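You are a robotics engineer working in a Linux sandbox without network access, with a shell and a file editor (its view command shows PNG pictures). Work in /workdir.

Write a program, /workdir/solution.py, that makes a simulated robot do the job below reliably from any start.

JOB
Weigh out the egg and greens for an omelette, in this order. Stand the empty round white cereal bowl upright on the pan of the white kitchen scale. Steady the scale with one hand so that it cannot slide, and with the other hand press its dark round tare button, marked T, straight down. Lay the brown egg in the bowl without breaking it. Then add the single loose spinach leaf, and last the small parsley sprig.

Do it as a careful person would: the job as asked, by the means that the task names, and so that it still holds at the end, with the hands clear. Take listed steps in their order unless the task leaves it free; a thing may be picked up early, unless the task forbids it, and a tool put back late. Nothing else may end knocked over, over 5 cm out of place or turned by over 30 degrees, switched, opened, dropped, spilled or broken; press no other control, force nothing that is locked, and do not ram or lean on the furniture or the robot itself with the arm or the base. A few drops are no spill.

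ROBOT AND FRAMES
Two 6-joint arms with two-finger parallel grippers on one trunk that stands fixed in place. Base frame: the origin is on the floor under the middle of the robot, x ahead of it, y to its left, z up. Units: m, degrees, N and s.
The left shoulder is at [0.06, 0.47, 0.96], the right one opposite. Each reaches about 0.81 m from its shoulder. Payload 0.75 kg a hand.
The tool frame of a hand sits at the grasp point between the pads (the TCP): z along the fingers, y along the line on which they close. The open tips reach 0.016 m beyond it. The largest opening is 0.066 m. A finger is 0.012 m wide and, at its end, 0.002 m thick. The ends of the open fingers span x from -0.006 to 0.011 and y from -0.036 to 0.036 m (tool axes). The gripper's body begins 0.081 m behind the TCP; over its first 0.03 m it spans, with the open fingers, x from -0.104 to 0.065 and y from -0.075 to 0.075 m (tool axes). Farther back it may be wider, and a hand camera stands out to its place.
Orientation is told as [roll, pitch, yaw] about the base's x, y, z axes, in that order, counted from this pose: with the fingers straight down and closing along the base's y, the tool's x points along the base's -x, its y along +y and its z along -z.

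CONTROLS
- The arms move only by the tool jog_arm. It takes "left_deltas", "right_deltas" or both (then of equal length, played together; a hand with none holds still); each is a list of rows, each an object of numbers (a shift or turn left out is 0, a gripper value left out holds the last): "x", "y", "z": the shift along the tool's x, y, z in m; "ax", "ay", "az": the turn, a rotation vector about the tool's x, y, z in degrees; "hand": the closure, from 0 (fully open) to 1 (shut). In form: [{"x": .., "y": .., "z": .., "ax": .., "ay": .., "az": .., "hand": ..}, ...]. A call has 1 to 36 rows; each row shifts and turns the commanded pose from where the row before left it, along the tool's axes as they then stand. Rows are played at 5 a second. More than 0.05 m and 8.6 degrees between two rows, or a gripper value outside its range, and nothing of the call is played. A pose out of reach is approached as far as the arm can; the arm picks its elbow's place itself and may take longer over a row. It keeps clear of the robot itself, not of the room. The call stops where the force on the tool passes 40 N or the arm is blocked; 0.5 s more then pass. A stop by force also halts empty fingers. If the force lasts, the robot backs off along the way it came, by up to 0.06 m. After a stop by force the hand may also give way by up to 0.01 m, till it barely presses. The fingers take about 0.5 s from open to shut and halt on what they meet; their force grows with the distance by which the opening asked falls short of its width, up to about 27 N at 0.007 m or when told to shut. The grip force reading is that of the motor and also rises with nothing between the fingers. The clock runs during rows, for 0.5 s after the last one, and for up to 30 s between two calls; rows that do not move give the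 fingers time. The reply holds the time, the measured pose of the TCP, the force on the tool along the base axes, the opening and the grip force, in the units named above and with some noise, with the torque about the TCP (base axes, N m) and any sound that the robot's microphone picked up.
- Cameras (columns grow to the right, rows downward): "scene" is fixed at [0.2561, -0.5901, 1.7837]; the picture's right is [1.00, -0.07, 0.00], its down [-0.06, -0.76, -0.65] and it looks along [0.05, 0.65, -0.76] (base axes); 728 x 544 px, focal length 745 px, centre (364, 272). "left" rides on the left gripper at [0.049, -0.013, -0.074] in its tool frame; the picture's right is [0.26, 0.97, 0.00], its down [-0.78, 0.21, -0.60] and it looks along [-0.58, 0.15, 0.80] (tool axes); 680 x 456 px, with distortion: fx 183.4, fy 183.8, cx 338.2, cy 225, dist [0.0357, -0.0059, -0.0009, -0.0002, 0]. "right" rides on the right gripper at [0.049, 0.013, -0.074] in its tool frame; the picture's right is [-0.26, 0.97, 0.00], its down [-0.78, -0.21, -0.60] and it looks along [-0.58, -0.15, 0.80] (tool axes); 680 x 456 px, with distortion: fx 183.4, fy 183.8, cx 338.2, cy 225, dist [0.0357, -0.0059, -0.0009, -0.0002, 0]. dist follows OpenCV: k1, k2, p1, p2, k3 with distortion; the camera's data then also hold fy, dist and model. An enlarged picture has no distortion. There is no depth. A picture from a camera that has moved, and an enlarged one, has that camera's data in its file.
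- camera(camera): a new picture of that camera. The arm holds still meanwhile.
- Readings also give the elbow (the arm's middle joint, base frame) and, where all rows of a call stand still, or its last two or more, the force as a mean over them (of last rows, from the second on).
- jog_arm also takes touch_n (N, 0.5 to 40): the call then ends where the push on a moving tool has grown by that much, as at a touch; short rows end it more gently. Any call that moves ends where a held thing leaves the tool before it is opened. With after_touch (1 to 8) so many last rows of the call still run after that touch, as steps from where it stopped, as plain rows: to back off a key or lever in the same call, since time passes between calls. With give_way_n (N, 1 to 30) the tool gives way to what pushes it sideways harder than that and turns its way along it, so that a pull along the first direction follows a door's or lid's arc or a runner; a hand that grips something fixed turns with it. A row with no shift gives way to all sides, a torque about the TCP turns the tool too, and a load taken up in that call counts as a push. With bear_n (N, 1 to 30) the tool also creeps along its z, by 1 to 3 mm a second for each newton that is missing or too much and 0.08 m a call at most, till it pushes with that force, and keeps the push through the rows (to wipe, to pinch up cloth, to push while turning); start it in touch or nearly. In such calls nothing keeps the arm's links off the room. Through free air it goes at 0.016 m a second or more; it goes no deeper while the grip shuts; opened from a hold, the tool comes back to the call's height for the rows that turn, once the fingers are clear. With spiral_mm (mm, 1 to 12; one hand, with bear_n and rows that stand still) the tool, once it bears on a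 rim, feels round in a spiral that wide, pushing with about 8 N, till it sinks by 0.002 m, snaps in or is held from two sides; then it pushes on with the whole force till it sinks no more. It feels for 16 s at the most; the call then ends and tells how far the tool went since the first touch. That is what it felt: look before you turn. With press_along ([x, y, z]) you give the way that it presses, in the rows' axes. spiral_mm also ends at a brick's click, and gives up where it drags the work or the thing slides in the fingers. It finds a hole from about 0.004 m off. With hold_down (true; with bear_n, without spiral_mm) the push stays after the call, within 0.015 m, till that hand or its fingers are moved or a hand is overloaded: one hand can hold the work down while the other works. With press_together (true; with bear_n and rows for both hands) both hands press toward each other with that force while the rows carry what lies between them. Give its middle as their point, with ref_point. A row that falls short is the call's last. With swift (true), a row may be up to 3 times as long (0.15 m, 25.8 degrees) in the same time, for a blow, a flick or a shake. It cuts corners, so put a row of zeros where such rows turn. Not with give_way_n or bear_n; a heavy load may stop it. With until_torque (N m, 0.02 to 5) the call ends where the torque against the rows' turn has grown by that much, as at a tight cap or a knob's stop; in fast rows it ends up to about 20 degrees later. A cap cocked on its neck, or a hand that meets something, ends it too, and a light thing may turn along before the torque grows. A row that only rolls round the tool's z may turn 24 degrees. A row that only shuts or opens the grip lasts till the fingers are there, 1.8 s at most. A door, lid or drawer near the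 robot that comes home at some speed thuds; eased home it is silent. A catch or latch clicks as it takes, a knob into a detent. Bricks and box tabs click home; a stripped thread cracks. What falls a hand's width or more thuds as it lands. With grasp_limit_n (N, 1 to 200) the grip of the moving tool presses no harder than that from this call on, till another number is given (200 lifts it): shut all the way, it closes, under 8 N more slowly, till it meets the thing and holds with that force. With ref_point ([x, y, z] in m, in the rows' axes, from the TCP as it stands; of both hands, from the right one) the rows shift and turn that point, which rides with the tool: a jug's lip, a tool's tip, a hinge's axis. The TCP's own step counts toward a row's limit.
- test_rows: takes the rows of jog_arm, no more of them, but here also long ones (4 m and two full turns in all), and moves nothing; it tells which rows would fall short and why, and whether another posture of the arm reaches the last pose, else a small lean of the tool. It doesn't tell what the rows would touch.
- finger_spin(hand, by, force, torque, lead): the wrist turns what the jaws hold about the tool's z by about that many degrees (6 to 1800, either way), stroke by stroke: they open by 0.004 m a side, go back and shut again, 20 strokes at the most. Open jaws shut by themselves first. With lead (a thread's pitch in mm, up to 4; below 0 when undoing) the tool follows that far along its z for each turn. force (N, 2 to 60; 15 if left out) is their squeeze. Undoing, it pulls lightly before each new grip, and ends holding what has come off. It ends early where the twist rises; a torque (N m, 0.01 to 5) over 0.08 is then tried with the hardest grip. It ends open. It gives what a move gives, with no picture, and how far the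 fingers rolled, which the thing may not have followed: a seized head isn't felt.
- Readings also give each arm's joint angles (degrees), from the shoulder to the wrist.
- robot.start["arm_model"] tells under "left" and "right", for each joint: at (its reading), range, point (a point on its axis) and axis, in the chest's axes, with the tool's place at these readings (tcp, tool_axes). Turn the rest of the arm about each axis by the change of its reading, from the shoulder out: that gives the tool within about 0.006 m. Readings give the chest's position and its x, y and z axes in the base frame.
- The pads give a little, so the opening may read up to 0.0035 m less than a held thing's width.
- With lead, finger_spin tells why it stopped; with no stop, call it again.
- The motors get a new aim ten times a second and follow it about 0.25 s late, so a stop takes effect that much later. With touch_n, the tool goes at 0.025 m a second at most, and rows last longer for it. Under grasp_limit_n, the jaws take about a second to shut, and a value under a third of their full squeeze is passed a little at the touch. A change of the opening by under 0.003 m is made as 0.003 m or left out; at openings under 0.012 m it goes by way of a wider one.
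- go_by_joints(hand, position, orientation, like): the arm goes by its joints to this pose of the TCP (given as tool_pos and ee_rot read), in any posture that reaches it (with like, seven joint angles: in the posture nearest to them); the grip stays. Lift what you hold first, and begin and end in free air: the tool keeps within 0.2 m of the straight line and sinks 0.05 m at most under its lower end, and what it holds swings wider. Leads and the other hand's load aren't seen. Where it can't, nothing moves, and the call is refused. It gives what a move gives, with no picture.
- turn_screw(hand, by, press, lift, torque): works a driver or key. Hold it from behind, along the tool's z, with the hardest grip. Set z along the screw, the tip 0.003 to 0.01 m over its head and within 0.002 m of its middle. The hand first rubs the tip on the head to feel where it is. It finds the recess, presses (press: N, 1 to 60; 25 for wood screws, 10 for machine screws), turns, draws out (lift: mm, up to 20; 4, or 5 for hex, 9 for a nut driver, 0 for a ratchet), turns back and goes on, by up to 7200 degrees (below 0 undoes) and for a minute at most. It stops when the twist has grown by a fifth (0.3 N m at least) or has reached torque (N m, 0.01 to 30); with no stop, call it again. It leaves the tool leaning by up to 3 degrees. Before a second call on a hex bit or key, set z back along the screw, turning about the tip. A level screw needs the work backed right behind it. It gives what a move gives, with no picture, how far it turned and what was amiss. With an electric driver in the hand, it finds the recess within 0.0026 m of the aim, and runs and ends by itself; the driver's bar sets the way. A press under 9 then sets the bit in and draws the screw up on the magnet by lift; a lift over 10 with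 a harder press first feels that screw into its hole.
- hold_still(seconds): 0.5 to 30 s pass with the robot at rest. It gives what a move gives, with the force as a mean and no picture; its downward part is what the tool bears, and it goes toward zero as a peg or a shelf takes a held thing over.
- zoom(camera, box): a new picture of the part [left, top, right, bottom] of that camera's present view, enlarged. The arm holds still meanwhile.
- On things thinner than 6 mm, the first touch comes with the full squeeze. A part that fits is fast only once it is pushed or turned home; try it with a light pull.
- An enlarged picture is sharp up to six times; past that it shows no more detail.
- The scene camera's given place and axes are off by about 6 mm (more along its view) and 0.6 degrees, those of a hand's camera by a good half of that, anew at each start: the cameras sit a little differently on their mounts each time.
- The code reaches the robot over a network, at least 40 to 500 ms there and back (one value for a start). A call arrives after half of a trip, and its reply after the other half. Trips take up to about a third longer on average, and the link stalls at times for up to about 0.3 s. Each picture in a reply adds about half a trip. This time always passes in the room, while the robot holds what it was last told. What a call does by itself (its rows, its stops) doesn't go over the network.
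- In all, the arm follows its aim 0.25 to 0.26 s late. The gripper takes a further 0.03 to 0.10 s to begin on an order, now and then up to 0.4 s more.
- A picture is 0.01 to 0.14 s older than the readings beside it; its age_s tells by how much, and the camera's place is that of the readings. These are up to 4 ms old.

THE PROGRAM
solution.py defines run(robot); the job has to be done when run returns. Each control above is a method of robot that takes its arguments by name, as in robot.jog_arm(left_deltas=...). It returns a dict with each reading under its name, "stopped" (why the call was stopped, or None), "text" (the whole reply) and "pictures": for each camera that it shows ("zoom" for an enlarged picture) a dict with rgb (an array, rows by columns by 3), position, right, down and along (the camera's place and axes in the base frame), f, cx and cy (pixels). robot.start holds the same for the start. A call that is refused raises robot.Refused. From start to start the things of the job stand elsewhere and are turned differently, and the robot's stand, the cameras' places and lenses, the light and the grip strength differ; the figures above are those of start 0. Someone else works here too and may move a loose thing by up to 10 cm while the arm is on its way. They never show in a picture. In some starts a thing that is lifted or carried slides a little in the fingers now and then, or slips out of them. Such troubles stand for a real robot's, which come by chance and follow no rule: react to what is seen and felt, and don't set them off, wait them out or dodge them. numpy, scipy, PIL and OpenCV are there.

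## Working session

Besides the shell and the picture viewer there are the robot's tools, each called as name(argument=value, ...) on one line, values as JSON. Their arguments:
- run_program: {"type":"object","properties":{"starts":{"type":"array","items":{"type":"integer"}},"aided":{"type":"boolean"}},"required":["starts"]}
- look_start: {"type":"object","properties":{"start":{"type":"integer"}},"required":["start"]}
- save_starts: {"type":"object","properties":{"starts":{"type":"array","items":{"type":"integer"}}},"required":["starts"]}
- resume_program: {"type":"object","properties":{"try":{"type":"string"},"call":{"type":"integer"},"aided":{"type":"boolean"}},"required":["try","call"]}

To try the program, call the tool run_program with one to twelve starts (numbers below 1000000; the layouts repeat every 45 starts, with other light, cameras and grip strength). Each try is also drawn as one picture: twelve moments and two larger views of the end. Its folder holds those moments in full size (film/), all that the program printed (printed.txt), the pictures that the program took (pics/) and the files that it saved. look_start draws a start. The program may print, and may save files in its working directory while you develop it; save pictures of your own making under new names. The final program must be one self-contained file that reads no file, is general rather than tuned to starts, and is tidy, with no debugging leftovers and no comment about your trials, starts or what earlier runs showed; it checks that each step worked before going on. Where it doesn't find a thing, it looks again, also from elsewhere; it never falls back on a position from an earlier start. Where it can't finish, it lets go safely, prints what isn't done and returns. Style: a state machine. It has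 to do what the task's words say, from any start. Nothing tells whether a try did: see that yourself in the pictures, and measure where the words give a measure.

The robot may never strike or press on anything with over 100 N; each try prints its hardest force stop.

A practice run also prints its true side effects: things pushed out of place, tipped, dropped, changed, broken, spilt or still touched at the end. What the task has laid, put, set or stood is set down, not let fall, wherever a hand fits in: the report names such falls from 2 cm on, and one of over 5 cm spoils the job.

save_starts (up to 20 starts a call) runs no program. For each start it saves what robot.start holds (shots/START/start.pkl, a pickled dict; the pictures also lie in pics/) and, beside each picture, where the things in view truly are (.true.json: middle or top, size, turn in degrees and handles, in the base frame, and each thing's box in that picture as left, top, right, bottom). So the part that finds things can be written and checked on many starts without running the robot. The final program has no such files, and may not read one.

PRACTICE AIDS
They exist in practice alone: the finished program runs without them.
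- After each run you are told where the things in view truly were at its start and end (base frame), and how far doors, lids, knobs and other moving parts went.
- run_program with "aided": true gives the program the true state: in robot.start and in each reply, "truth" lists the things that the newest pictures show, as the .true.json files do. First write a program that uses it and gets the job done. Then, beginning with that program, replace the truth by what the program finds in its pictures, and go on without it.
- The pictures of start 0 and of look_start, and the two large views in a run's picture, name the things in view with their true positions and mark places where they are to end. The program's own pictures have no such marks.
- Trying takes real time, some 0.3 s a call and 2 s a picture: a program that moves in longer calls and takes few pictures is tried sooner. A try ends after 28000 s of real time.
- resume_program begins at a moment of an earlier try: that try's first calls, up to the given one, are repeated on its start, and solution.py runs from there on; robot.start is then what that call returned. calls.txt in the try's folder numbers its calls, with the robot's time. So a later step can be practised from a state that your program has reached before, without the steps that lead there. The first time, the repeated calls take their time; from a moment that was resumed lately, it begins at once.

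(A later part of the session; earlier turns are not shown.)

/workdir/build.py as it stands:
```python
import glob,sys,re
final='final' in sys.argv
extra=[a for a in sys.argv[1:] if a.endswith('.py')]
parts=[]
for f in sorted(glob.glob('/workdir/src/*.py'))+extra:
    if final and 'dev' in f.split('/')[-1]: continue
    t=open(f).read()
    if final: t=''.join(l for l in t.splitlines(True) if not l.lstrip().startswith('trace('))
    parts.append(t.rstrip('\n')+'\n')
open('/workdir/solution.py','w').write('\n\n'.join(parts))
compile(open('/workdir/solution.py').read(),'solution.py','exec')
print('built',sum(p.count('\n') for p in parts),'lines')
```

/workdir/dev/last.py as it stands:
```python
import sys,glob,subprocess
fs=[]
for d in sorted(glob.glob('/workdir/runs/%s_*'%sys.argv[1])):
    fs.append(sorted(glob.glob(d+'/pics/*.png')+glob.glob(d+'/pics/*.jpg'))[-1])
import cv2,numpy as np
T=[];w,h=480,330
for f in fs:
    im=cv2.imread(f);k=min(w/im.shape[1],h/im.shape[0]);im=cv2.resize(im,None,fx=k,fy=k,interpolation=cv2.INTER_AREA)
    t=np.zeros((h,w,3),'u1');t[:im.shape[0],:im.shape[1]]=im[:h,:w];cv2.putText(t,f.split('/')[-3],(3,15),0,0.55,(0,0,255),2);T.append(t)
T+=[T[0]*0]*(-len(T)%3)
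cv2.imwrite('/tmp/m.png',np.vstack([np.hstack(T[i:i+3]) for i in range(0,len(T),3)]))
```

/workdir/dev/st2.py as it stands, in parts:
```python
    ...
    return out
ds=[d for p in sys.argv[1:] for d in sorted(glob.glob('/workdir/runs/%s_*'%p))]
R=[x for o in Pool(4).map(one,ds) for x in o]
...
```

```bash
cd /workdir && python3 build.py final && python3 dev/lint.py; wc -l solution.py; grep -n -i -E "trace|dev_|open\(|pickle|truth|start [0-9]" solution.py | head; md5sum solution.py; cp solution.py /tmp/final_a.py; sed -n 1,150p solution.py
```

```text
built 1964 lines
1972 solution.py
535cf3fd30f4ae0206dd64b80a220f1c  solution.py
"""Weigh out an egg, a spinach leaf and a parsley sprig in a tared bowl.

The scene camera finds the things. Each arm is calibrated against the scale with its own camera,
which then guides every grasp. A state machine works through the steps and checks each of them.
Lengths are in metres and angles in radians unless a name says otherwise.
"""
from dataclasses import dataclass, replace
from enum import Enum, auto
from functools import lru_cache, partial
from itertools import chain, product

import cv2
import numpy as np
from scipy import ndimage
from scipy.optimize import least_squares
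from scipy.spatial import ConvexHull
from scipy.spatial.distance import cdist
from scipy.spatial.transform import Rotation

# ---------------------------------------------------------------- the things

COUNTER = 0.900
WORK_AREA = np.array([[0.17, -0.52], [0.74, 0.56]])

SCALE_TOP = COUNTER + 0.018
SCALE_HALF = np.array([0.110, 0.085])
SCALE_SLAB = 0.0058
# Places on the scale's face: u runs from its middle toward the display, v toward the button's side.
PAN = np.array([-0.018, 0.0])
PAN_HALF = np.array([0.070, 0.073])
BUTTON = np.array([0.0865, 0.055])
BUTTON_RADIUS = 0.009
BUTTON_TOP = SCALE_TOP + 0.003
DISPLAY = np.array([0.087, 0.0])
DISPLAY_HALF = np.array([0.012, 0.030])

BOWL_HEIGHT = 0.068
RIM_RADIUS = 0.074
FOOT_RADIUS = 0.030
BOWL_FLOOR = 0.008
# The middle of the bowl's wall as radius and height above the foot, from the floor to the rim.
BOWL_WALL = np.array([[0.0, 0.0045], [0.030, 0.0045], [0.039, 0.010], [0.050, 0.019], [0.060, 0.0295],
                      [0.066, 0.040], [0.070, 0.052], [0.073, 0.065]])
WALL_HALF = 0.0035


@dataclass(frozen=True)
class Food:
    name: str
    middle: float        # height of its middle over what it lies on
    half_height: float
    heaped: float        # how high over the bowl's floor it comes to lie on what is there before it
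    area: float          # as seen from above
    bite: float          # how far the fingertips reach past its middle
    squeeze: float       # N
    turn_cost: float     # of gripping it a radian off square
    lean_cost: float     # of the fingers leaning by a radian
    tilt_cost: float     # of one fingertip standing a radian higher than the other
    grips: tuple         # where along its longer side it may be taken


EGG = Food("egg", 0.020, 0.021, 0.0, 0.00178, 0.012, 8.0, 1.6, 4.0, 12.0, (0.0,))
SPINACH = Food("spinach leaf", 0.005, 0.004, 0.016, 0.00165, 0.003, 2.5, 12.0, 45.0, 200.0, (0.0,))
PARSLEY = Food("parsley sprig", 0.019, 0.015, 0.024, 0.00190, 0.013, 4.5, 4.0, 4.0, 15.0,
               (-0.024, -0.016, -0.008, 0.0, 0.008, 0.016, 0.024))
FOODS = (EGG, SPINACH, PARSLEY)

# ---------------------------------------------------------------- the robot

SHOULDERS = {"left": np.array([0.06, 0.47, 0.96]), "right": np.array([0.06, -0.47, 0.96])}
SHOULDER, ELBOW, PITCH = 1, 2, 4
UPPER_ARM = np.array([0.06, 0.0, 0.30])
FOREARM = 0.30
HAND = 0.20
TIP = 0.016
TIP_MIDDLE = 0.0025
TIP_HALF_WIDTH = 0.006
FULL_OPENING = 0.066
FULL_SQUEEZE = 200.0
CAMERA = np.array([0.049, 0.0, -0.074])
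FINGERS_DOWN = np.diag([-1.0, 1.0, -1.0])

# ---------------------------------------------------------------- geometry

UP = np.array([0.0, 0.0, 1.0])


def rot_x(angle):
    c, s = np.cos(angle), np.sin(angle)
    return np.array([[1.0, 0.0, 0.0], [0.0, c, -s], [0.0, s, c]])


def rot_y(angle):
    c, s = np.cos(angle), np.sin(angle)
    return np.array([[c, 0.0, s], [0.0, 1.0, 0.0], [-s, 0.0, c]])


def rot_z(angle):
    c, s = np.cos(angle), np.sin(angle)
    return np.array([[c, -s, 0.0], [s, c, 0.0], [0.0, 0.0, 1.0]])


def turn(vector):
    return Rotation.from_rotvec(vector).as_matrix()


def turn_of(matrix):
    return Rotation.from_matrix(matrix).as_rotvec()


def heading(angle):
    return np.stack([np.cos(angle), np.sin(angle)], -1)


def bearing(vector):
    return np.arctan2(vector[1], vector[0])


def wrap(angle):
    return (angle + np.pi) % (2 * np.pi) - np.pi


def at(xy, z):
    """The point or points xy at height z."""
    xy = np.asarray(xy, float)[..., :2]
    return np.concatenate([xy, np.broadcast_to(z, xy.shape[:-1])[..., None]], -1)


def norm(vector):
    return np.linalg.norm(vector, axis=-1)


def degrees(low, high, step):
    """Angles from low to high degrees, in radians."""
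    return np.radians(np.arange(low, high + step / 2, step))


def rings(*radii, count=8):
    """The origin and points on circles about it."""
    spokes = heading(np.arange(count) * 2 * np.pi / count)
    return np.vstack([np.zeros((1, 2))] + [radius * spokes for radius in radii])


def closure(opening):
    return float(np.clip(1 - opening / FULL_OPENING, 0, 1))


class Setback(Exception):
    """A step did not go as planned."""
```

run_program(starts=[224,225,226,227,228,229,230,231,232,233,234,235])

```text
start 224: the program ran to its end; ended at 284 s after 163 calls; force stops 0; side effects: none; picture: runs/042_start224/film.png
truly, at the start (base frame, m): cereal bowl middle [0.48, 0.25, 0.934], turned -90.0 degrees; kitchen scale pan top [0.478, 0.004, 0.918], turned 101.0 degrees; kitchen scale middle [0.496, 0.007, 0.909], turned 101.0 degrees; kitchen scale tare button middle [0.57, 0.078, 0.919], slid to -0.0 (shut 0.0, open 0.002); egg middle [0.503, -0.2, 0.919], turned 45.0 degrees; spinach leaf middle [0.317, -0.133, 0.904], turned 113.0 degrees; parsley sprig middle [0.329, 0.22, 0.921], turned -44.0 degrees; top right island drawer middle [0.527, 0.07, 0.779], slid to 0.0 (shut 0.0, open 0.475)
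truly, at the end (base frame, m): cereal bowl middle [0.472, -0.011, 0.952], turned -117.0 degrees; kitchen scale pan top [0.478, 0.004, 0.918], turned 101.0 degrees; kitchen scale middle [0.496, 0.007, 0.909], turned 101.0 degrees; kitchen scale tare button middle [0.57, 0.077, 0.919], slid to -0.0 (shut 0.0, open 0.002); egg middle [0.484, 0.01, 0.947], turned 127.0 degrees; spinach leaf middle [0.465, -0.016, 0.945], turned 13.0 degrees; parsley sprig middle [0.462, -0.05, 0.974], turned -167.0 degrees
truly, parts that move: kitchen scale tare button slides from 0 (shut) to 2 (open) mm: -0 at the start, -0 to 2 on the way, -0 at the end; top right island drawer slides from 0 (shut) to 475 (open) mm: 0 at the start, 0 to 0 on the way, 0 at the end; dial turns from 0 (shut) to 355 (open) degrees: 0 at the start, 0 to 0 on the way, 0 at the end; second right island drawer slides from 0 (shut) to 475 (open) mm: 0 at the start, 0 to 0 on the way, 0 at the end; third right island drawer slides from 0 (shut) to 475 (open) mm: 0 at the start, 0 to 0 on the way, 0 at the end
All done.

start 225: the program ran to its end; ended at 360 s after 226 calls; force stops 0; side effects: none; picture: runs/042_start225/film.png
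truly, at the start (base frame, m): cereal bowl middle [0.43, 0.3, 0.934], turned -90.0 degrees; kitchen scale pan top [0.463, 0.106, 0.918], turned 87.0 degrees; kitchen scale middle [0.481, 0.105, 0.909], turned 87.0 degrees; kitchen scale tare button middle [0.57, 0.155, 0.919], slid to -0.0 (shut 0.0, open 0.002); egg middle [0.459, -0.195, 0.919], turned 72.0 degrees; spinach leaf middle [0.332, -0.091, 0.904], turned -164.0 degrees; parsley sprig middle [0.28, 0.333, 0.921], turned 66.0 degrees; top right island drawer middle [0.477, 0.12, 0.779], slid to 0.0 (shut 0.0, open 0.475)
truly, at the end (base frame, m): cereal bowl middle [0.47, 0.1, 0.952], turned -111.0 degrees; kitchen scale pan top [0.463, 0.106, 0.918], turned 87.0 degrees; kitchen scale middle [0.481, 0.105, 0.909], turned 87.0 degrees; kitchen scale tare button middle [0.57, 0.155, 0.919], slid to -0.0 (shut 0.0, open 0.002); egg middle [0.476, 0.09, 0.945], turned 41.0 degrees; spinach leaf middle [0.446, 0.092, 0.947], turned 87.0 degrees; parsley sprig middle [0.453, 0.121, 0.969], turned 171.0 degrees; square dinner plate middle [0.659, 0.553, 0.914], turned -83.0 degrees
truly, parts that move: kitchen scale tare button slides from 0 (shut) to 2 (open) mm: -0 at the start, -0 to 2 on the way, -0 at the end; top right island drawer slides from 0 (shut) to 475 (open) mm: 0 at the start, 0 to 0 on the way, 0 at the end; dial turns from 0 (shut) to 355 (open) degrees: 0 at the start, 0 to 0 on the way, 0 at the end; second right island drawer slides from 0 (shut) to 475 (open) mm: 0 at the start, 0 to 0 on the way, 0 at the end
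All done.

start 226: the program ran to its end; ended at 284 s after 168 calls; force stops 0; side effects: none; picture: runs/042_start226/film.png
truly, at the start (base frame, m): cereal bowl middle [0.424, 0.247, 0.934], turned -85.0 degrees; kitchen scale pan top [0.491, 0.004, 0.918], turned -133.0 degrees; kitchen scale middle [0.478, 0.016, 0.909], turned -133.0 degrees; kitchen scale tare button middle [0.378, 0.034, 0.919], slid to -0.0 (shut 0.0, open 0.002); egg middle [0.442, -0.151, 0.919], turned 153.0 degrees; spinach leaf middle [0.291, -0.237, 0.904], turned -170.0 degrees; parsley sprig middle [0.28, 0.133, 0.921], turned 92.0 degrees; top right island drawer middle [0.477, 0.02, 0.779], slid to 0.0 (shut 0.0, open 0.475)
truly, at the end (base frame, m): cereal bowl middle [0.48, -0.012, 0.952], turned -99.0 degrees; kitchen scale pan top [0.491, 0.004, 0.918], turned -133.0 degrees; kitchen scale middle [0.478, 0.016, 0.909], turned -133.0 degrees; kitchen scale tare button middle [0.378, 0.034, 0.919], slid to -0.0 (shut 0.0, open 0.002); egg middle [0.493, 0.001, 0.945], turned 137.0 degrees; spinach leaf middle [0.476, -0.028, 0.949], turned -143.0 degrees; parsley sprig middle [0.464, -0.033, 0.967], turned -80.0 degrees; square dinner plate middle [0.659, 0.453, 0.914], turned -83.0 degrees
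truly, parts that move: kitchen scale tare button slides from 0 (shut) to 2 (open) mm: -0 at the start, -0 to 2 on the way, -0 at the end; top right island drawer slides from 0 (shut) to 475 (open) mm: 0 at the start, 0 to 0 on the way, 0 at the end; dial turns from 0 (shut) to 355 (open) degrees: 0 at the start, 0 to 0 on the way, 0 at the end; second right island drawer slides from 0 (shut) to 475 (open) mm: 0 at the start, 0 to 0 on the way, 0 at the end
All done.

start 227: the program ran to its end; ended at 276 s after 169 calls; force stops 0; side effects: none; picture: runs/042_start227/film.png
truly, at the start (base frame, m): cereal bowl middle [0.42, 0.281, 0.934], turned -94.0 degrees; kitchen scale pan top [0.468, -0.01, 0.918], turned -90.0 degrees; kitchen scale middle [0.45, -0.01, 0.909], turned -90.0 degrees; kitchen scale tare button middle [0.364, -0.065, 0.919], slid to -0.0 (shut 0.0, open 0.002); egg middle [0.392, -0.115, 0.919], turned -98.0 degrees; spinach leaf middle [0.257, -0.265, 0.904], turned 69.0 degrees; parsley sprig middle [0.272, 0.047, 0.921], turned -100.0 degrees
truly, at the end (base frame, m): cereal bowl middle [0.473, -0.028, 0.952], turned -104.0 degrees; kitchen scale pan top [0.468, -0.01, 0.918], turned -90.0 degrees; kitchen scale middle [0.45, -0.009, 0.909], turned -90.0 degrees; kitchen scale tare button middle [0.364, -0.064, 0.919], slid to -0.0 (shut 0.0, open 0.002); egg middle [0.488, -0.02, 0.945], turned -53.0 degrees; spinach leaf middle [0.46, -0.035, 0.95], turned 47.0 degrees; parsley sprig middle [0.473, -0.053, 0.971], turned -41.0 degrees; square dinner plate middle [0.659, 0.453, 0.914], turned -83.0 degrees; china salt spoon middle [0.635, 0.669, 0.916], turned -57.0 degrees
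truly, parts that move: kitchen scale tare button slides from 0 (shut) to 2 (open) mm: -0 at the start, -0 to 2 on the way, -0 at the end; top right island drawer slides from 0 (shut) to 475 (open) mm: 0 at the start, 0 to 0 on the way, 0 at the end; second right island drawer slides from 0 (shut) to 475 (open) mm: 0 at the start, 0 to 0 on the way, 0 at the end; dial turns from 0 (shut) to 355 (open) degrees: 0 at the start, 0 to 0 on the way, 0 at the end
All done.

start 228: the program ran to its end; ended at 264 s after 170 calls; force stops 0; side effects: none; picture: runs/042_start228/film.png
truly, at the start (base frame, m): cereal bowl middle [0.361, 0.276, 0.934], turned -88.0 degrees; kitchen scale pan top [0.465, 0.014, 0.918], turned 1.0 degrees; kitchen scale middle [0.465, -0.004, 0.909], turned 1.0 degrees; kitchen scale tare button middle [0.522, -0.089, 0.919], slid to -0.0 (shut 0.0, open 0.002); egg middle [0.518, -0.227, 0.919], turned -180.0 degrees; spinach leaf middle [0.257, -0.143, 0.904], turned 112.0 degrees; parsley sprig middle [0.292, 0.057, 0.921], turned 114.0 degrees; top right island drawer middle [0.477, 0.02, 0.779], slid to 0.0 (shut 0.0, open 0.475)
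truly, at the end (base frame, m): cereal bowl middle [0.467, 0.003, 0.952], turned -103.0 degrees; kitchen scale pan top [0.465, 0.014, 0.918], turned 1.0 degrees; kitchen scale middle [0.465, -0.004, 0.909], turned 1.0 degrees; kitchen scale tare button middle [0.522, -0.089, 0.919], slid to -0.0 (shut 0.0, open 0.002); egg middle [0.481, 0.017, 0.945], turned 136.0 degrees; spinach leaf middle [0.449, 0.017, 0.946], turned 84.0 degrees; parsley sprig middle [0.46, -0.001, 0.967], turned 58.0 degrees; china garlic spoon middle [0.585, 0.645, 0.916], turned -59.0 degrees; square dinner plate middle [0.659, 0.453, 0.914], turned -83.0 degrees; china salt spoon middle [0.635, 0.669, 0.916], turned -57.0 degrees
truly, parts that move: kitchen scale tare button slides from 0 (shut) to 2 (open) mm: -0 at the start, -0 to 2 on the way, -0 at the end; top right island drawer slides from 0 (shut) to 475 (open) mm: 0 at the start, 0 to 0 on the way, 0 at the end; dial turns from 0 (shut) to 355 (open) degrees: 0 at the start, 0 to 0 on the way, 0 at the end
All done.

start 229: the program ran to its end; ended at 237 s after 164 calls; force stops 0; side effects: none; picture: runs/042_start229/film.png
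truly, at the start (base frame, m): cereal bowl middle [0.43, 0.2, 0.934], turned -90.0 degrees; kitchen scale pan top [0.459, 0.004, 0.918], turned -91.0 degrees; kitchen scale middle [0.441, 0.004, 0.909], turned -91.0 degrees; kitchen scale tare button middle [0.354, -0.05, 0.919], slid to -0.0 (shut 0.0, open 0.002); egg middle [0.441, -0.146, 0.919], turned -98.0 degrees; spinach leaf middle [0.294, -0.184, 0.904], turned 23.0 degrees; parsley sprig middle [0.262, 0.209, 0.921], turned 12.0 degrees; top right island drawer middle [0.477, 0.02, 0.779], slid to 0.0 (shut 0.0, open 0.475)
truly, at the end (base frame, m): cereal bowl middle [0.469, -0.001, 0.952], turned -100.0 degrees; kitchen scale pan top [0.459, 0.004, 0.918], turned -91.0 degrees; kitchen scale middle [0.441, 0.004, 0.909], turned -91.0 degrees; kitchen scale tare button middle [0.354, -0.05, 0.919], slid to -0.0 (shut 0.0, open 0.002); egg middle [0.477, 0.012, 0.945], turned -47.0 degrees; spinach leaf middle [0.445, 0.003, 0.947], turned 96.0 degrees; parsley sprig middle [0.459, -0.007, 0.96], turned 100.0 degrees; square dinner plate middle [0.659, 0.452, 0.914], turned -83.0 degrees; china salt spoon middle [0.636, 0.669, 0.916], turned -57.0 degrees
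truly, parts that move: kitchen scale tare button slides from 0 (shut) to 2 (open) mm: -0 at the start, -0 to 2 on the way, -0 at the end; top right island drawer slides from 0 (shut) to 475 (open) mm: 0 at the start, 0 to 0 on the way, 0 at the end; dial turns from 0 (shut) to 355 (open) degrees: 0 at the start, 0 to 0 on the way, 0 at the end; second right island drawer slides from 0 (shut) to 475 (open) mm: 0 at the start, 0 to 0 on the way, 0 at the end
All done.

start 230: the program ran to its end; ended at 302 s after 162 calls; force stops 0; side effects: none; picture: runs/042_start230/film.png
truly, at the start (base frame, m): cereal bowl middle [0.433, 0.142, 0.934], turned -8.0 degrees; kitchen scale pan top [0.459, -0.065, 0.918], turned -91.0 degrees; kitchen scale middle [0.441, -0.065, 0.909], turned -91.0 degrees; kitchen scale tare button middle [0.354, -0.119, 0.919], slid to -0.0 (shut 0.0, open 0.002); egg middle [0.425, -0.261, 0.919], turned -101.0 degrees; spinach leaf middle [0.327, -0.252, 0.904], turned 106.0 degrees; parsley sprig middle [0.286, 0.12, 0.921], turned -67.0 degrees; top right island drawer middle [0.477, -0.03, 0.779], slid to 0.0 (shut 0.0, open 0.475)
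truly, at the end (base frame, m): cereal bowl middle [0.462, -0.071, 0.952], turned -23.0 degrees; kitchen scale pan top [0.459, -0.065, 0.918], turned -91.0 degrees; kitchen scale middle [0.441, -0.065, 0.909], turned -91.0 degrees; kitchen scale tare button middle [0.354, -0.119, 0.919], slid to -0.0 (shut 0.0, open 0.002); egg middle [0.476, -0.062, 0.945], turned -60.0 degrees; spinach leaf middle [0.443, -0.055, 0.946], turned 105.0 degrees; parsley sprig middle [0.442, -0.075, 0.974], turned 32.0 degrees; china garlic spoon middle [0.585, 0.595, 0.916], turned -59.0 degrees; square dinner plate middle [0.659, 0.402, 0.914], turned -83.0 degrees; china salt spoon middle [0.636, 0.619, 0.916], turned -57.0 degrees; mushroom slice middle [0.659, 0.686, 0.955], turned -180.0 degrees; mushroom slice middle [0.667, 0.684, 0.962], turned -27.0 degrees
truly, parts that move: kitchen scale tare button slides from 0 (shut) to 2 (open) mm: -0 at the start, -0 to 2 on the way, -0 at the end; top right island drawer slides from 0 (shut) to 475 (open) mm: 0 at the start, 0 to 0 on the way, 0 at the end; second right island drawer slides from 0 (shut) to 475 (open) mm: 0 at the start, 0 to 0 on the way, 0 at the end; dial turns from 0 (shut) to 355 (open) degrees: 0 at the start, 0 to 0 on the way, 0 at the end
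All done.

start 231: the program ran to its end; ended at 286 s after 196 calls; force stops 0; side effects: none; picture: runs/042_start231/film.png
truly, at the start (base frame, m): cereal bowl middle [0.417, 0.344, 0.934], turned 1.0 degrees; kitchen scale pan top [0.451, 0.1, 0.918], turned 93.0 degrees; kitchen scale middle [0.469, 0.101, 0.909], turned 93.0 degrees; kitchen scale tare button middle [0.552, 0.16, 0.919], slid to -0.0 (shut 0.0, open 0.002); egg middle [0.422, -0.044, 0.919], turned 178.0 degrees; spinach leaf middle [0.269, -0.109, 0.904], turned 16.0 degrees; parsley sprig middle [0.271, 0.308, 0.921], turned -72.0 degrees; top right island drawer middle [0.477, 0.12, 0.779], slid to 0.0 (shut 0.0, open 0.475)
truly, at the end (base frame, m): cereal bowl middle [0.456, 0.091, 0.952], turned -24.0 degrees; kitchen scale pan top [0.451, 0.1, 0.918], turned 93.0 degrees; kitchen scale middle [0.469, 0.101, 0.909], turned 93.0 degrees; kitchen scale tare button middle [0.552, 0.16, 0.919], slid to -0.0 (shut 0.0, open 0.002); egg middle [0.457, 0.085, 0.945], turned -153.0 degrees; spinach leaf middle [0.453, 0.115, 0.947], turned -15.0 degrees; parsley sprig middle [0.454, 0.108, 0.978], turned -96.0 degrees; square dinner plate middle [0.659, 0.553, 0.914], turned -83.0 degrees
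truly, parts that move: kitchen scale tare button slides from 0 (shut) to 2 (open) mm: -0 at the start, -0 to 2 on the way, -0 at the end; top right island drawer slides from 0 (shut) to 475 (open) mm: 0 at the start, 0 to 0 on the way, 0 at the end; dial turns from 0 (shut) to 355 (open) degrees: 0 at the start, 0 to 0 on the way, 0 at the end; second right island drawer slides from 0 (shut) to 475 (open) mm: 0 at the start, 0 to 0 on the way, 0 at the end
All done.

start 232: the program ran to its end; ended at 259 s after 161 calls; force stops 0; side effects: none; picture: runs/042_start232/film.png
truly, at the start (base frame, m): cereal bowl middle [0.359, 0.38, 0.934], turned 10.0 degrees; kitchen scale pan top [0.424, 0.013, 0.918], turned 91.0 degrees; kitchen scale middle [0.442, 0.013, 0.909], turned 91.0 degrees; kitchen scale tare button middle [0.527, 0.069, 0.919], slid to -0.0 (shut 0.0, open 0.002); egg middle [0.423, -0.131, 0.919], turned -50.0 degrees; spinach leaf middle [0.264, -0.144, 0.904], turned -45.0 degrees; parsley sprig middle [0.392, 0.201, 0.921], turned -32.0 degrees; top right island drawer middle [0.477, 0.07, 0.779], slid to 0.0 (shut 0.0, open 0.475)
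truly, at the end (base frame, m): cereal bowl middle [0.424, -0.002, 0.952], turned -22.0 degrees; kitchen scale pan top [0.424, 0.013, 0.918], turned 91.0 degrees; kitchen scale middle [0.442, 0.013, 0.909], turned 91.0 degrees; kitchen scale tare button middle [0.527, 0.069, 0.919], slid to -0.0 (shut 0.0, open 0.002); egg middle [0.429, 0.007, 0.945], turned -60.0 degrees; spinach leaf middle [0.405, -0.017, 0.953], turned -108.0 degrees; parsley sprig middle [0.395, -0.019, 0.974], turned -112.0 degrees; square dinner plate middle [0.659, 0.503, 0.914], turned -83.0 degrees
truly, parts that move: kitchen scale tare button slides from 0 (shut) to 2 (open) mm: -0 at the start, -0 to 2 on the way, -0 at the end; top right island drawer slides from 0 (shut) to 475 (open) mm: 0 at the start, 0 to 0 on the way, 0 at the end; dial turns from 0 (shut) to 355 (open) degrees: 0 at the start, 0 to 0 on the way, 0 at the end; second right island drawer slides from 0 (shut) to 475 (open) mm: 0 at the start, 0 to 0 on the way, 0 at the end; third right island drawer slides from 0 (shut) to 475 (open) mm: 0 at the start, 0 to 0 on the way, 0 at the end
All done.

start 233: the program ran to its end; ended at 255 s after 161 calls; force stops 0; side effects: none; picture: runs/042_start233/film.png
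truly, at the start (base frame, m): cereal bowl middle [0.312, 0.237, 0.934], turned 106.0 degrees; kitchen scale pan top [0.468, -0.06, 0.918], turned -90.0 degrees; kitchen scale middle [0.45, -0.06, 0.909], turned -90.0 degrees; kitchen scale tare button middle [0.364, -0.115, 0.919], slid to -0.0 (shut 0.0, open 0.002); egg middle [0.55, -0.242, 0.919], turned 147.0 degrees; spinach leaf middle [0.305, -0.309, 0.904], turned -173.0 degrees; parsley sprig middle [0.276, -0.024, 0.921], turned -85.0 degrees; top right island drawer middle [0.477, -0.03, 0.779], slid to 0.0 (shut 0.0, open 0.475)
truly, at the end (base frame, m): cereal bowl middle [0.474, -0.065, 0.952], turned 96.0 degrees; kitchen scale pan top [0.468, -0.06, 0.918], turned -90.0 degrees; kitchen scale middle [0.45, -0.06, 0.909], turned -90.0 degrees; kitchen scale tare button middle [0.364, -0.115, 0.919], slid to -0.0 (shut 0.0, open 0.002); egg middle [0.486, -0.053, 0.945], turned 131.0 degrees; spinach leaf middle [0.466, -0.077, 0.95], turned -133.0 degrees; parsley sprig middle [0.488, -0.101, 0.971], turned -38.0 degrees; china garlic spoon middle [0.585, 0.595, 0.916], turned -59.0 degrees; square dinner plate middle [0.659, 0.402, 0.914], turned -83.0 degrees; china salt spoon middle [0.636, 0.619, 0.916], turned -57.0 degrees
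truly, parts that move: kitchen scale tare button slides from 0 (shut) to 2 (open) mm: -0 at the start, -0 to 2 on the way, -0 at the end; top right island drawer slides from 0 (shut) to 475 (open) mm: 0 at the start, 0 to 0 on the way, 0 at the end; second right island drawer slides from 0 (shut) to 475 (open) mm: 0 at the start, 0 to 0 on the way, 0 at the end; dial turns from 0 (shut) to 355 (open) degrees: 0 at the start, 0 to 0 on the way, 0 at the end
All done.

start 234: the program ran to its end; ended at 315 s after 196 calls; force stops 0; side effects: none; picture: runs/042_start234/film.png
truly, at the start (base frame, m): cereal bowl middle [0.394, 0.254, 0.934], turned -56.0 degrees; kitchen scale pan top [0.518, -0.06, 0.918], turned -90.0 degrees; kitchen scale middle [0.5, -0.06, 0.909], turned -90.0 degrees; kitchen scale tare button middle [0.414, -0.115, 0.919], slid to -0.0 (shut 0.0, open 0.002); egg middle [0.469, -0.254, 0.919], turned -112.0 degrees; spinach leaf middle [0.479, -0.221, 0.904], turned 105.0 degrees; parsley sprig middle [0.324, 0.065, 0.921], turned 107.0 degrees
truly, at the end (base frame, m): cereal bowl middle [0.52, -0.065, 0.952], turned -73.0 degrees; kitchen scale pan top [0.518, -0.06, 0.918], turned -90.0 degrees; kitchen scale middle [0.5, -0.06, 0.909], turned -90.0 degrees; kitchen scale tare button middle [0.414, -0.115, 0.919], slid to -0.0 (shut 0.0, open 0.002); egg middle [0.533, -0.058, 0.945], turned -49.0 degrees; spinach leaf middle [0.506, -0.051, 0.945], turned 67.0 degrees; parsley sprig middle [0.532, -0.089, 0.969], turned -158.0 degrees; china garlic spoon middle [0.635, 0.595, 0.916], turned -59.0 degrees
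truly, parts that move: kitchen scale tare button slides from 0 (shut) to 2 (open) mm: -0 at the start, -0 to 2 on the way, -0 at the end; top right island drawer slides from 0 (shut) to 475 (open) mm: 0 at the start, 0 to 0 on the way, 0 at the end; second right island drawer slides from 0 (shut) to 475 (open) mm: 0 at the start, 0 to 0 on the way, 0 at the end; dial turns from 0 (shut) to 355 (open) degrees: 0 at the start, 0 to 0 on the way, 0 at the end
All done.

start 235: the program ran to its end; ended at 243 s after 164 calls; force stops 0; side effects: none; picture: runs/042_start235/film.png
truly, at the start (base frame, m): cereal bowl middle [0.43, 0.15, 0.934], turned -90.0 degrees; kitchen scale pan top [0.468, -0.06, 0.918], turned -90.0 degrees; kitchen scale middle [0.45, -0.06, 0.909], turned -90.0 degrees; kitchen scale tare button middle [0.364, -0.115, 0.919], slid to -0.0 (shut 0.0, open 0.002); egg middle [0.284, -0.315, 0.919], turned -34.0 degrees; spinach leaf middle [0.276, -0.09, 0.904], turned -111.0 degrees; parsley sprig middle [0.283, 0.164, 0.921], turned 136.0 degrees; top right island drawer middle [0.477, -0.03, 0.779], slid to 0.0 (shut 0.0, open 0.475)
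truly, at the end (base frame, m): cereal bowl middle [0.474, -0.064, 0.952], turned -101.0 degrees; kitchen scale pan top [0.468, -0.06, 0.918], turned -90.0 degrees; kitchen scale middle [0.45, -0.06, 0.909], turned -90.0 degrees; kitchen scale tare button middle [0.364, -0.115, 0.919], slid to -0.0 (shut 0.0, open 0.002); egg middle [0.484, -0.051, 0.945], turned -50.0 degrees; spinach leaf middle [0.464, -0.074, 0.949], turned -173.0 degrees; parsley sprig middle [0.459, -0.09, 0.972], turned -177.0 degrees; square dinner plate middle [0.659, 0.402, 0.914], turned -83.0 degrees; mushroom slice middle [0.667, 0.684, 0.962], turned -27.0 degrees
truly, parts that move: kitchen scale tare button slides from 0 (shut) to 2 (open) mm: -0 at the start, -0 to 2 on the way, -0 at the end; top right island drawer slides from 0 (shut) to 475 (open) mm: 0 at the start, 0 to 0 on the way, 0 at the end; second right island drawer slides from 0 (shut) to 475 (open) mm: 0 at the start, 0 to 0 on the way, 0 at the end; dial turns from 0 (shut) to 355 (open) degrees: 0 at the start, 0 to 0 on the way, 0 at the end
All done.
```

```bash
cd /workdir && python3 dev/last.py 042 && cp /tmp/m.png /tmp/m_last.png && ls runs/042_start224 runs/042_start224/film runs/042_start224/pics | head -90; cat dev/fin.py; for d in runs/042_start*; do echo $d $(cat $d/printed.txt | tr '\n' '|'); done
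```

```text
runs/042_start224:
calls.txt
film
film.png
pics
printed.txt
solution.py

runs/042_start224/film:
00_0s.png
01_23s.png
02_40s.png
03_58s.png
04_79s.png
05_101s.png
06_118s.png
07_146s.png
08_175s.png
09_208s.png
10_244s.png
11_284s.png

runs/042_start224/pics:
000_left.json
000_left.png
000_right.json
000_right.png
000_scene.json
000_scene.png
001_zoom.json
001_zoom.png
005_zoom.json
005_zoom.png
007_zoom.json
007_zoom.png
008_zoom.json
008_zoom.png
012_zoom.json
012_zoom.png
015_zoom.json
015_zoom.png
017_zoom.json
017_zoom.png
021_zoom.json
021_zoom.png
024_zoom.json
024_zoom.png
026_zoom.json
026_zoom.png
036_zoom.json
036_zoom.png
039_zoom.json
039_zoom.png
052_zoom.json
052_zoom.png
057_zoom.json
057_zoom.png
058_zoom.json
058_zoom.png
071_zoom.json
071_zoom.png
092_zoom.json
092_zoom.png
096_zoom.json
096_zoom.png
099_zoom.json
099_zoom.png
101_zoom.json
101_zoom.png
112_zoom.json
112_zoom.png
122_zoom.json
122_zoom.png
124_zoom.json
124_zoom.png
127_zoom.json
127_zoom.png
129_zoom.json
129_zoom.png
151_zoom.json
151_zoom.png
160_zoom.json
160_zoom.png
164_zoom.json
164_zoom.png
166_zoom.json
166_zoom.png
168_zoom.json
168_zoom.png
180_zoom.json
import sys,glob,re,numpy as np
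rows=[]
for pat in sys.argv[1:]:
  for d in sorted(glob.glob('/workdir/runs/%s*'%pat)):
    try: L=open(d+'/log.txt').read().splitlines()
    except: continue
    st='';last={};goal={};grasp={};bowl=None
    for l in L:
        if l.startswith('====='): st=l.split(None,2)[2]
        m=re.search(r'\| \[(\S+), (\S+), (\S+)\] tilt (\d+)',l)
        if m and l.startswith('  jog'): last[st]=np.array([float(m[i]) for i in (1,2,3,4)])
        if l.startswith('goal') and 'RELAY' not in l: goal[st]=l
        if l.startswith('grasp'): grasp[st]=l
    if 'parsley sprig' not in goal or 'parsley sprig' not in last: continue
    def g(l):
        m=re.search(r'(\w+) cost (\S+) lean (\d+) L (\S+) roll (\S+) at \[\s*(\S+)\s+(\S+)\s+(\S+?)\s*\]',l); return m
    b=last['cereal bowl'];e=last['egg'];s=last['spinach leaf'];p=last['parsley sprig']
    gp,gs,gg=g(goal['parsley sprig']),g(goal['spinach leaf']),g(grasp['parsley sprig'])
    r=lambda v:1000*np.hypot(*(v[:2]-b[:2]))
    print('%s egg r%2.0f | leaf c%4s z%.0f r%2.0f t%3.0f | pars grasp %2s goal %s c%4s lean %2s L%s z%.0f -> z%.0f r%2.0f t%3.0f'%(d[-11:],r(e),gs[2],1000*s[2]-900,r(s),s[3],gg[3],gp[1][0],gp[2],gp[3],gp[4],1000*float(gp[8])-900,1000*p[2]-900,r(p),p[3]))
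    rows.append(p[2])
print(np.percentile(rows,[0,25,50,75,90,100]))
runs/042_start224 All done.|
runs/042_start225 All done.|
runs/042_start226 All done.|
runs/042_start227 All done.|
runs/042_start228 All done.|
runs/042_start229 All done.|
runs/042_start230 All done.|
runs/042_start231 All done.|
runs/042_start232 All done.|
runs/042_start233 All done.|
runs/042_start234 All done.|
runs/042_start235 All done.|
```

View /tmp/m_last.png

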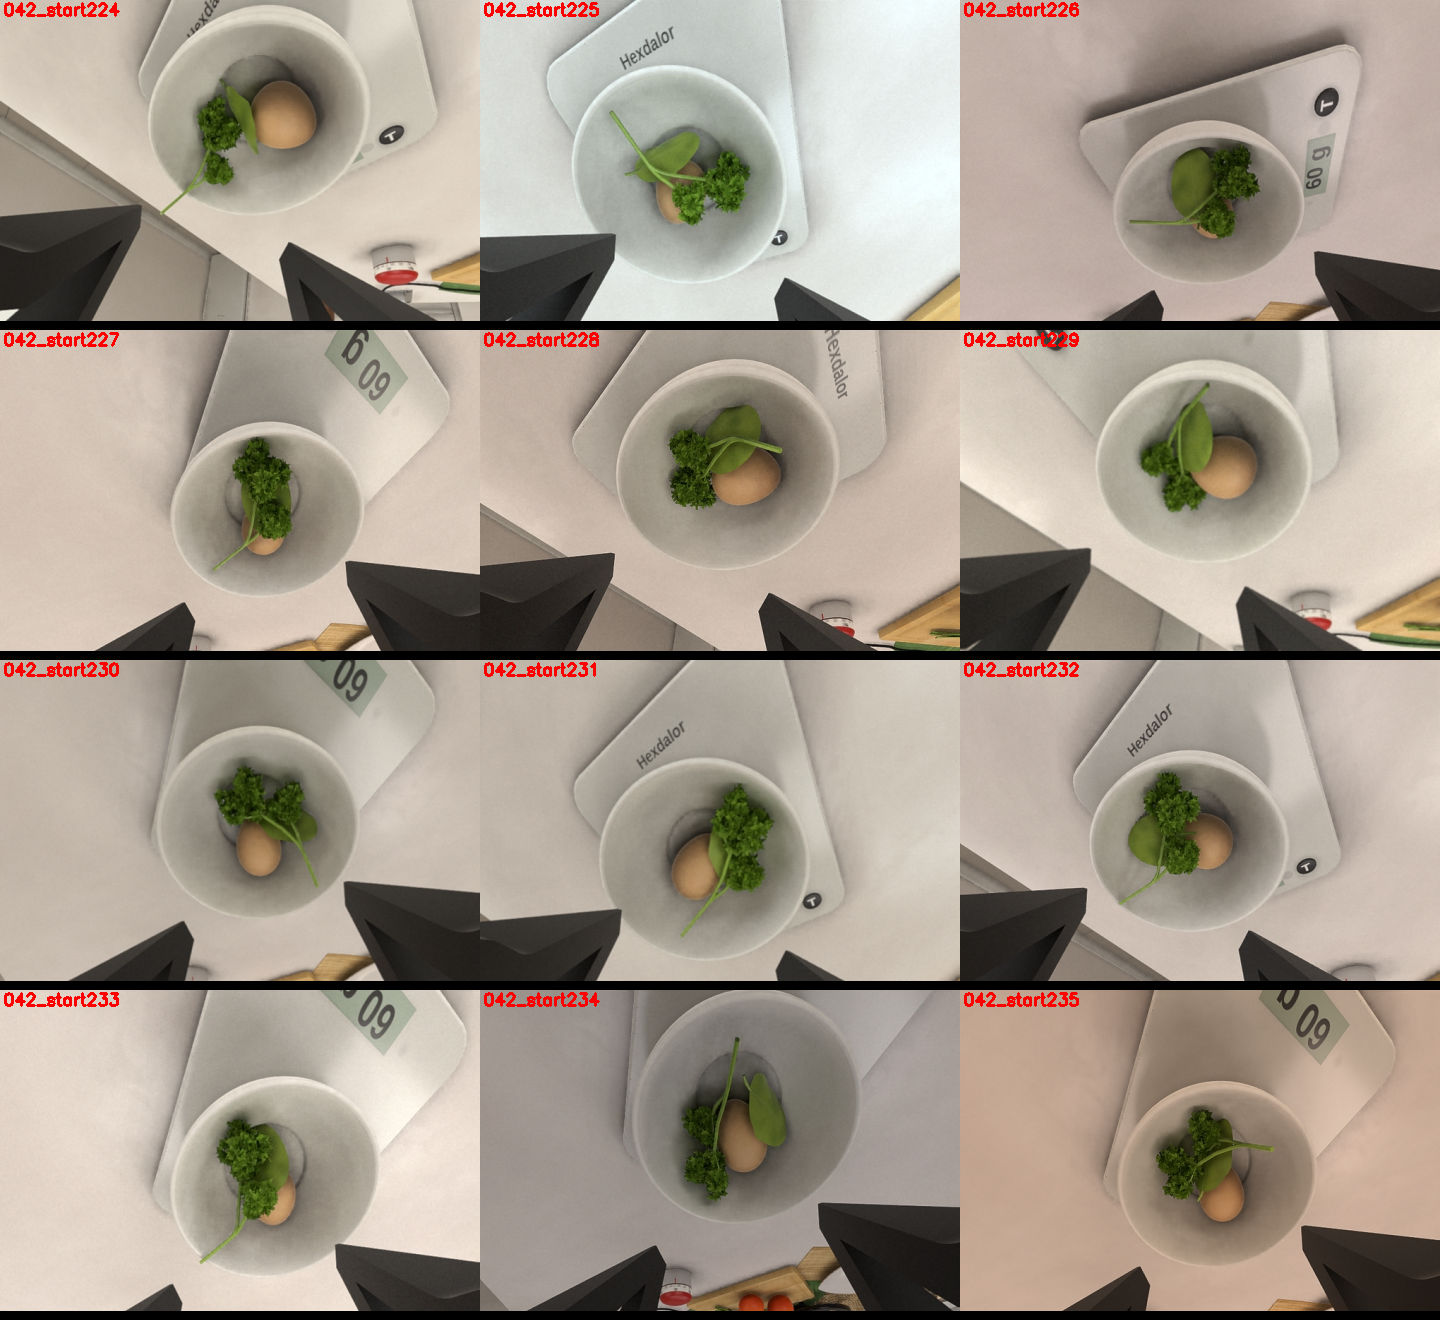

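View /workdir/runs/042_start225/film.png

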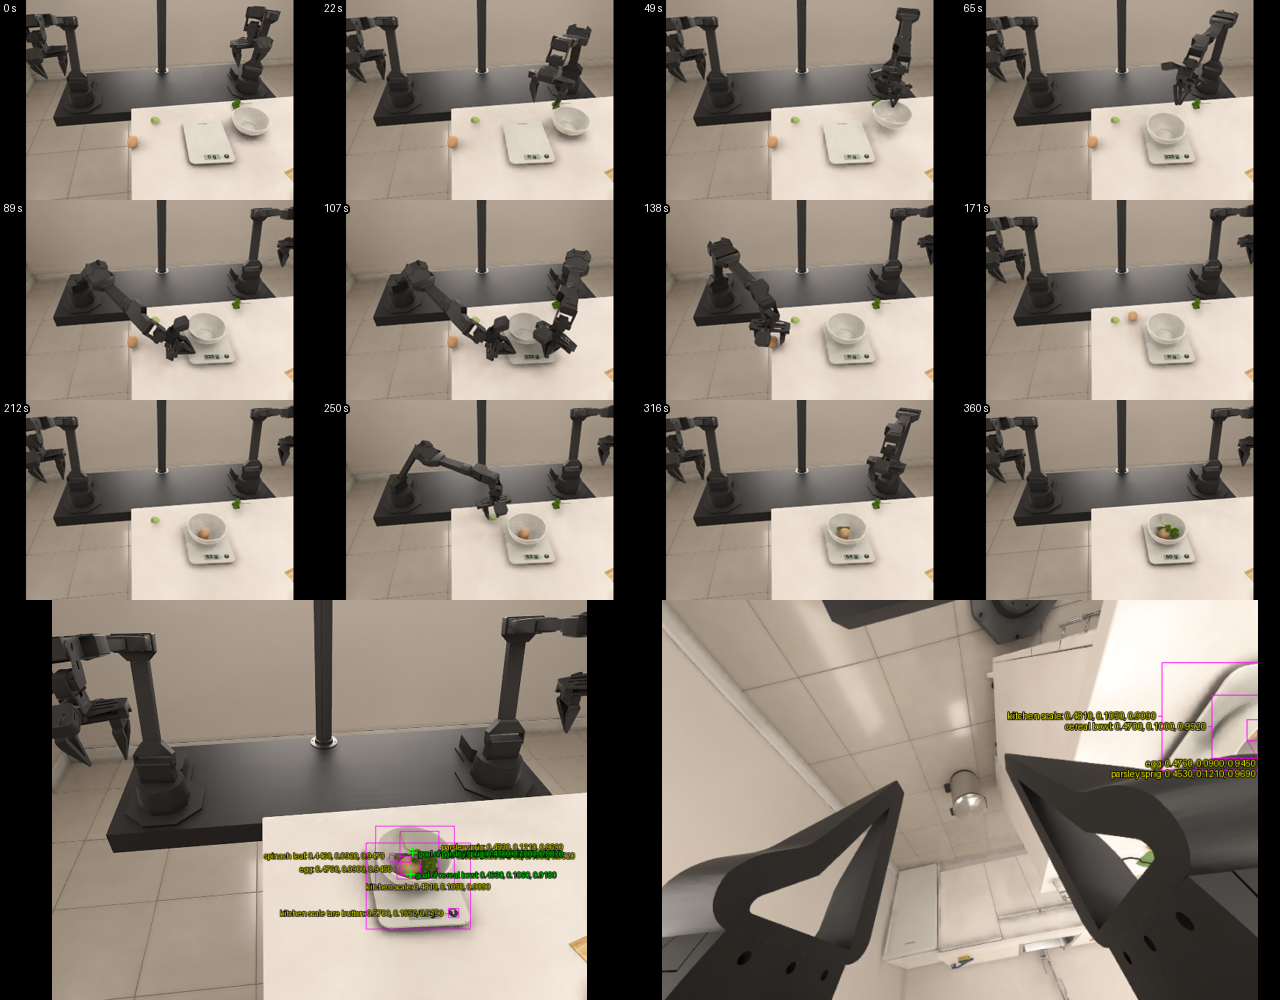

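```bash
cd /workdir && cat > dev/endframes.py <<'E'
import sys,glob,cv2,numpy as np
tiles=[]
for d in sorted(glob.glob('/workdir/runs/%s_*'%sys.argv[1])):
    f=sorted(glob.glob(d+'/film/*.png'))[-1]
    im=cv2.imread(f); h,w=im.shape[:2]
    hsv=cv2.cvtColor(im,cv2.COLOR_BGR2HSV)
    m=((hsv[...,0]>30)&(hsv[...,0]<60)&(hsv[...,1]>120)&(hsv[...,2]>30)).astype(np.uint8)
    m[:, int(w*0.9):]=0
    n,lab,st,c=cv2.connectedComponentsWithStats(cv2.dilate(m,np.ones((5,5),np.uint8)))
    cx,cy=c[1+np.argmax(st[1:,4])] if n>1 else (w/2,h/2)
    r=int(w*0.17)
    x0=int(np.clip(cx-r,0,w-2*r));y0=int(np.clip(cy-r*0.8,0,h-2*r))
    t=cv2.resize(im[y0:y0+2*r,x0:x0+2*r],(360,360),interpolation=cv2.INTER_CUBIC)
    cv2.putText(t,d[-8:],(3,16),0,0.55,(0,0,255),2)
    tiles.append(t)
while len(tiles)%4: tiles.append(np.zeros_like(tiles[0]))
cv2.imwrite('/tmp/e.png',np.vstack([np.hstack(tiles[i:i+4]) for i in range(0,len(tiles),4)]))
E
python3 dev/endframes.py 042
```

```text
(no output)
```

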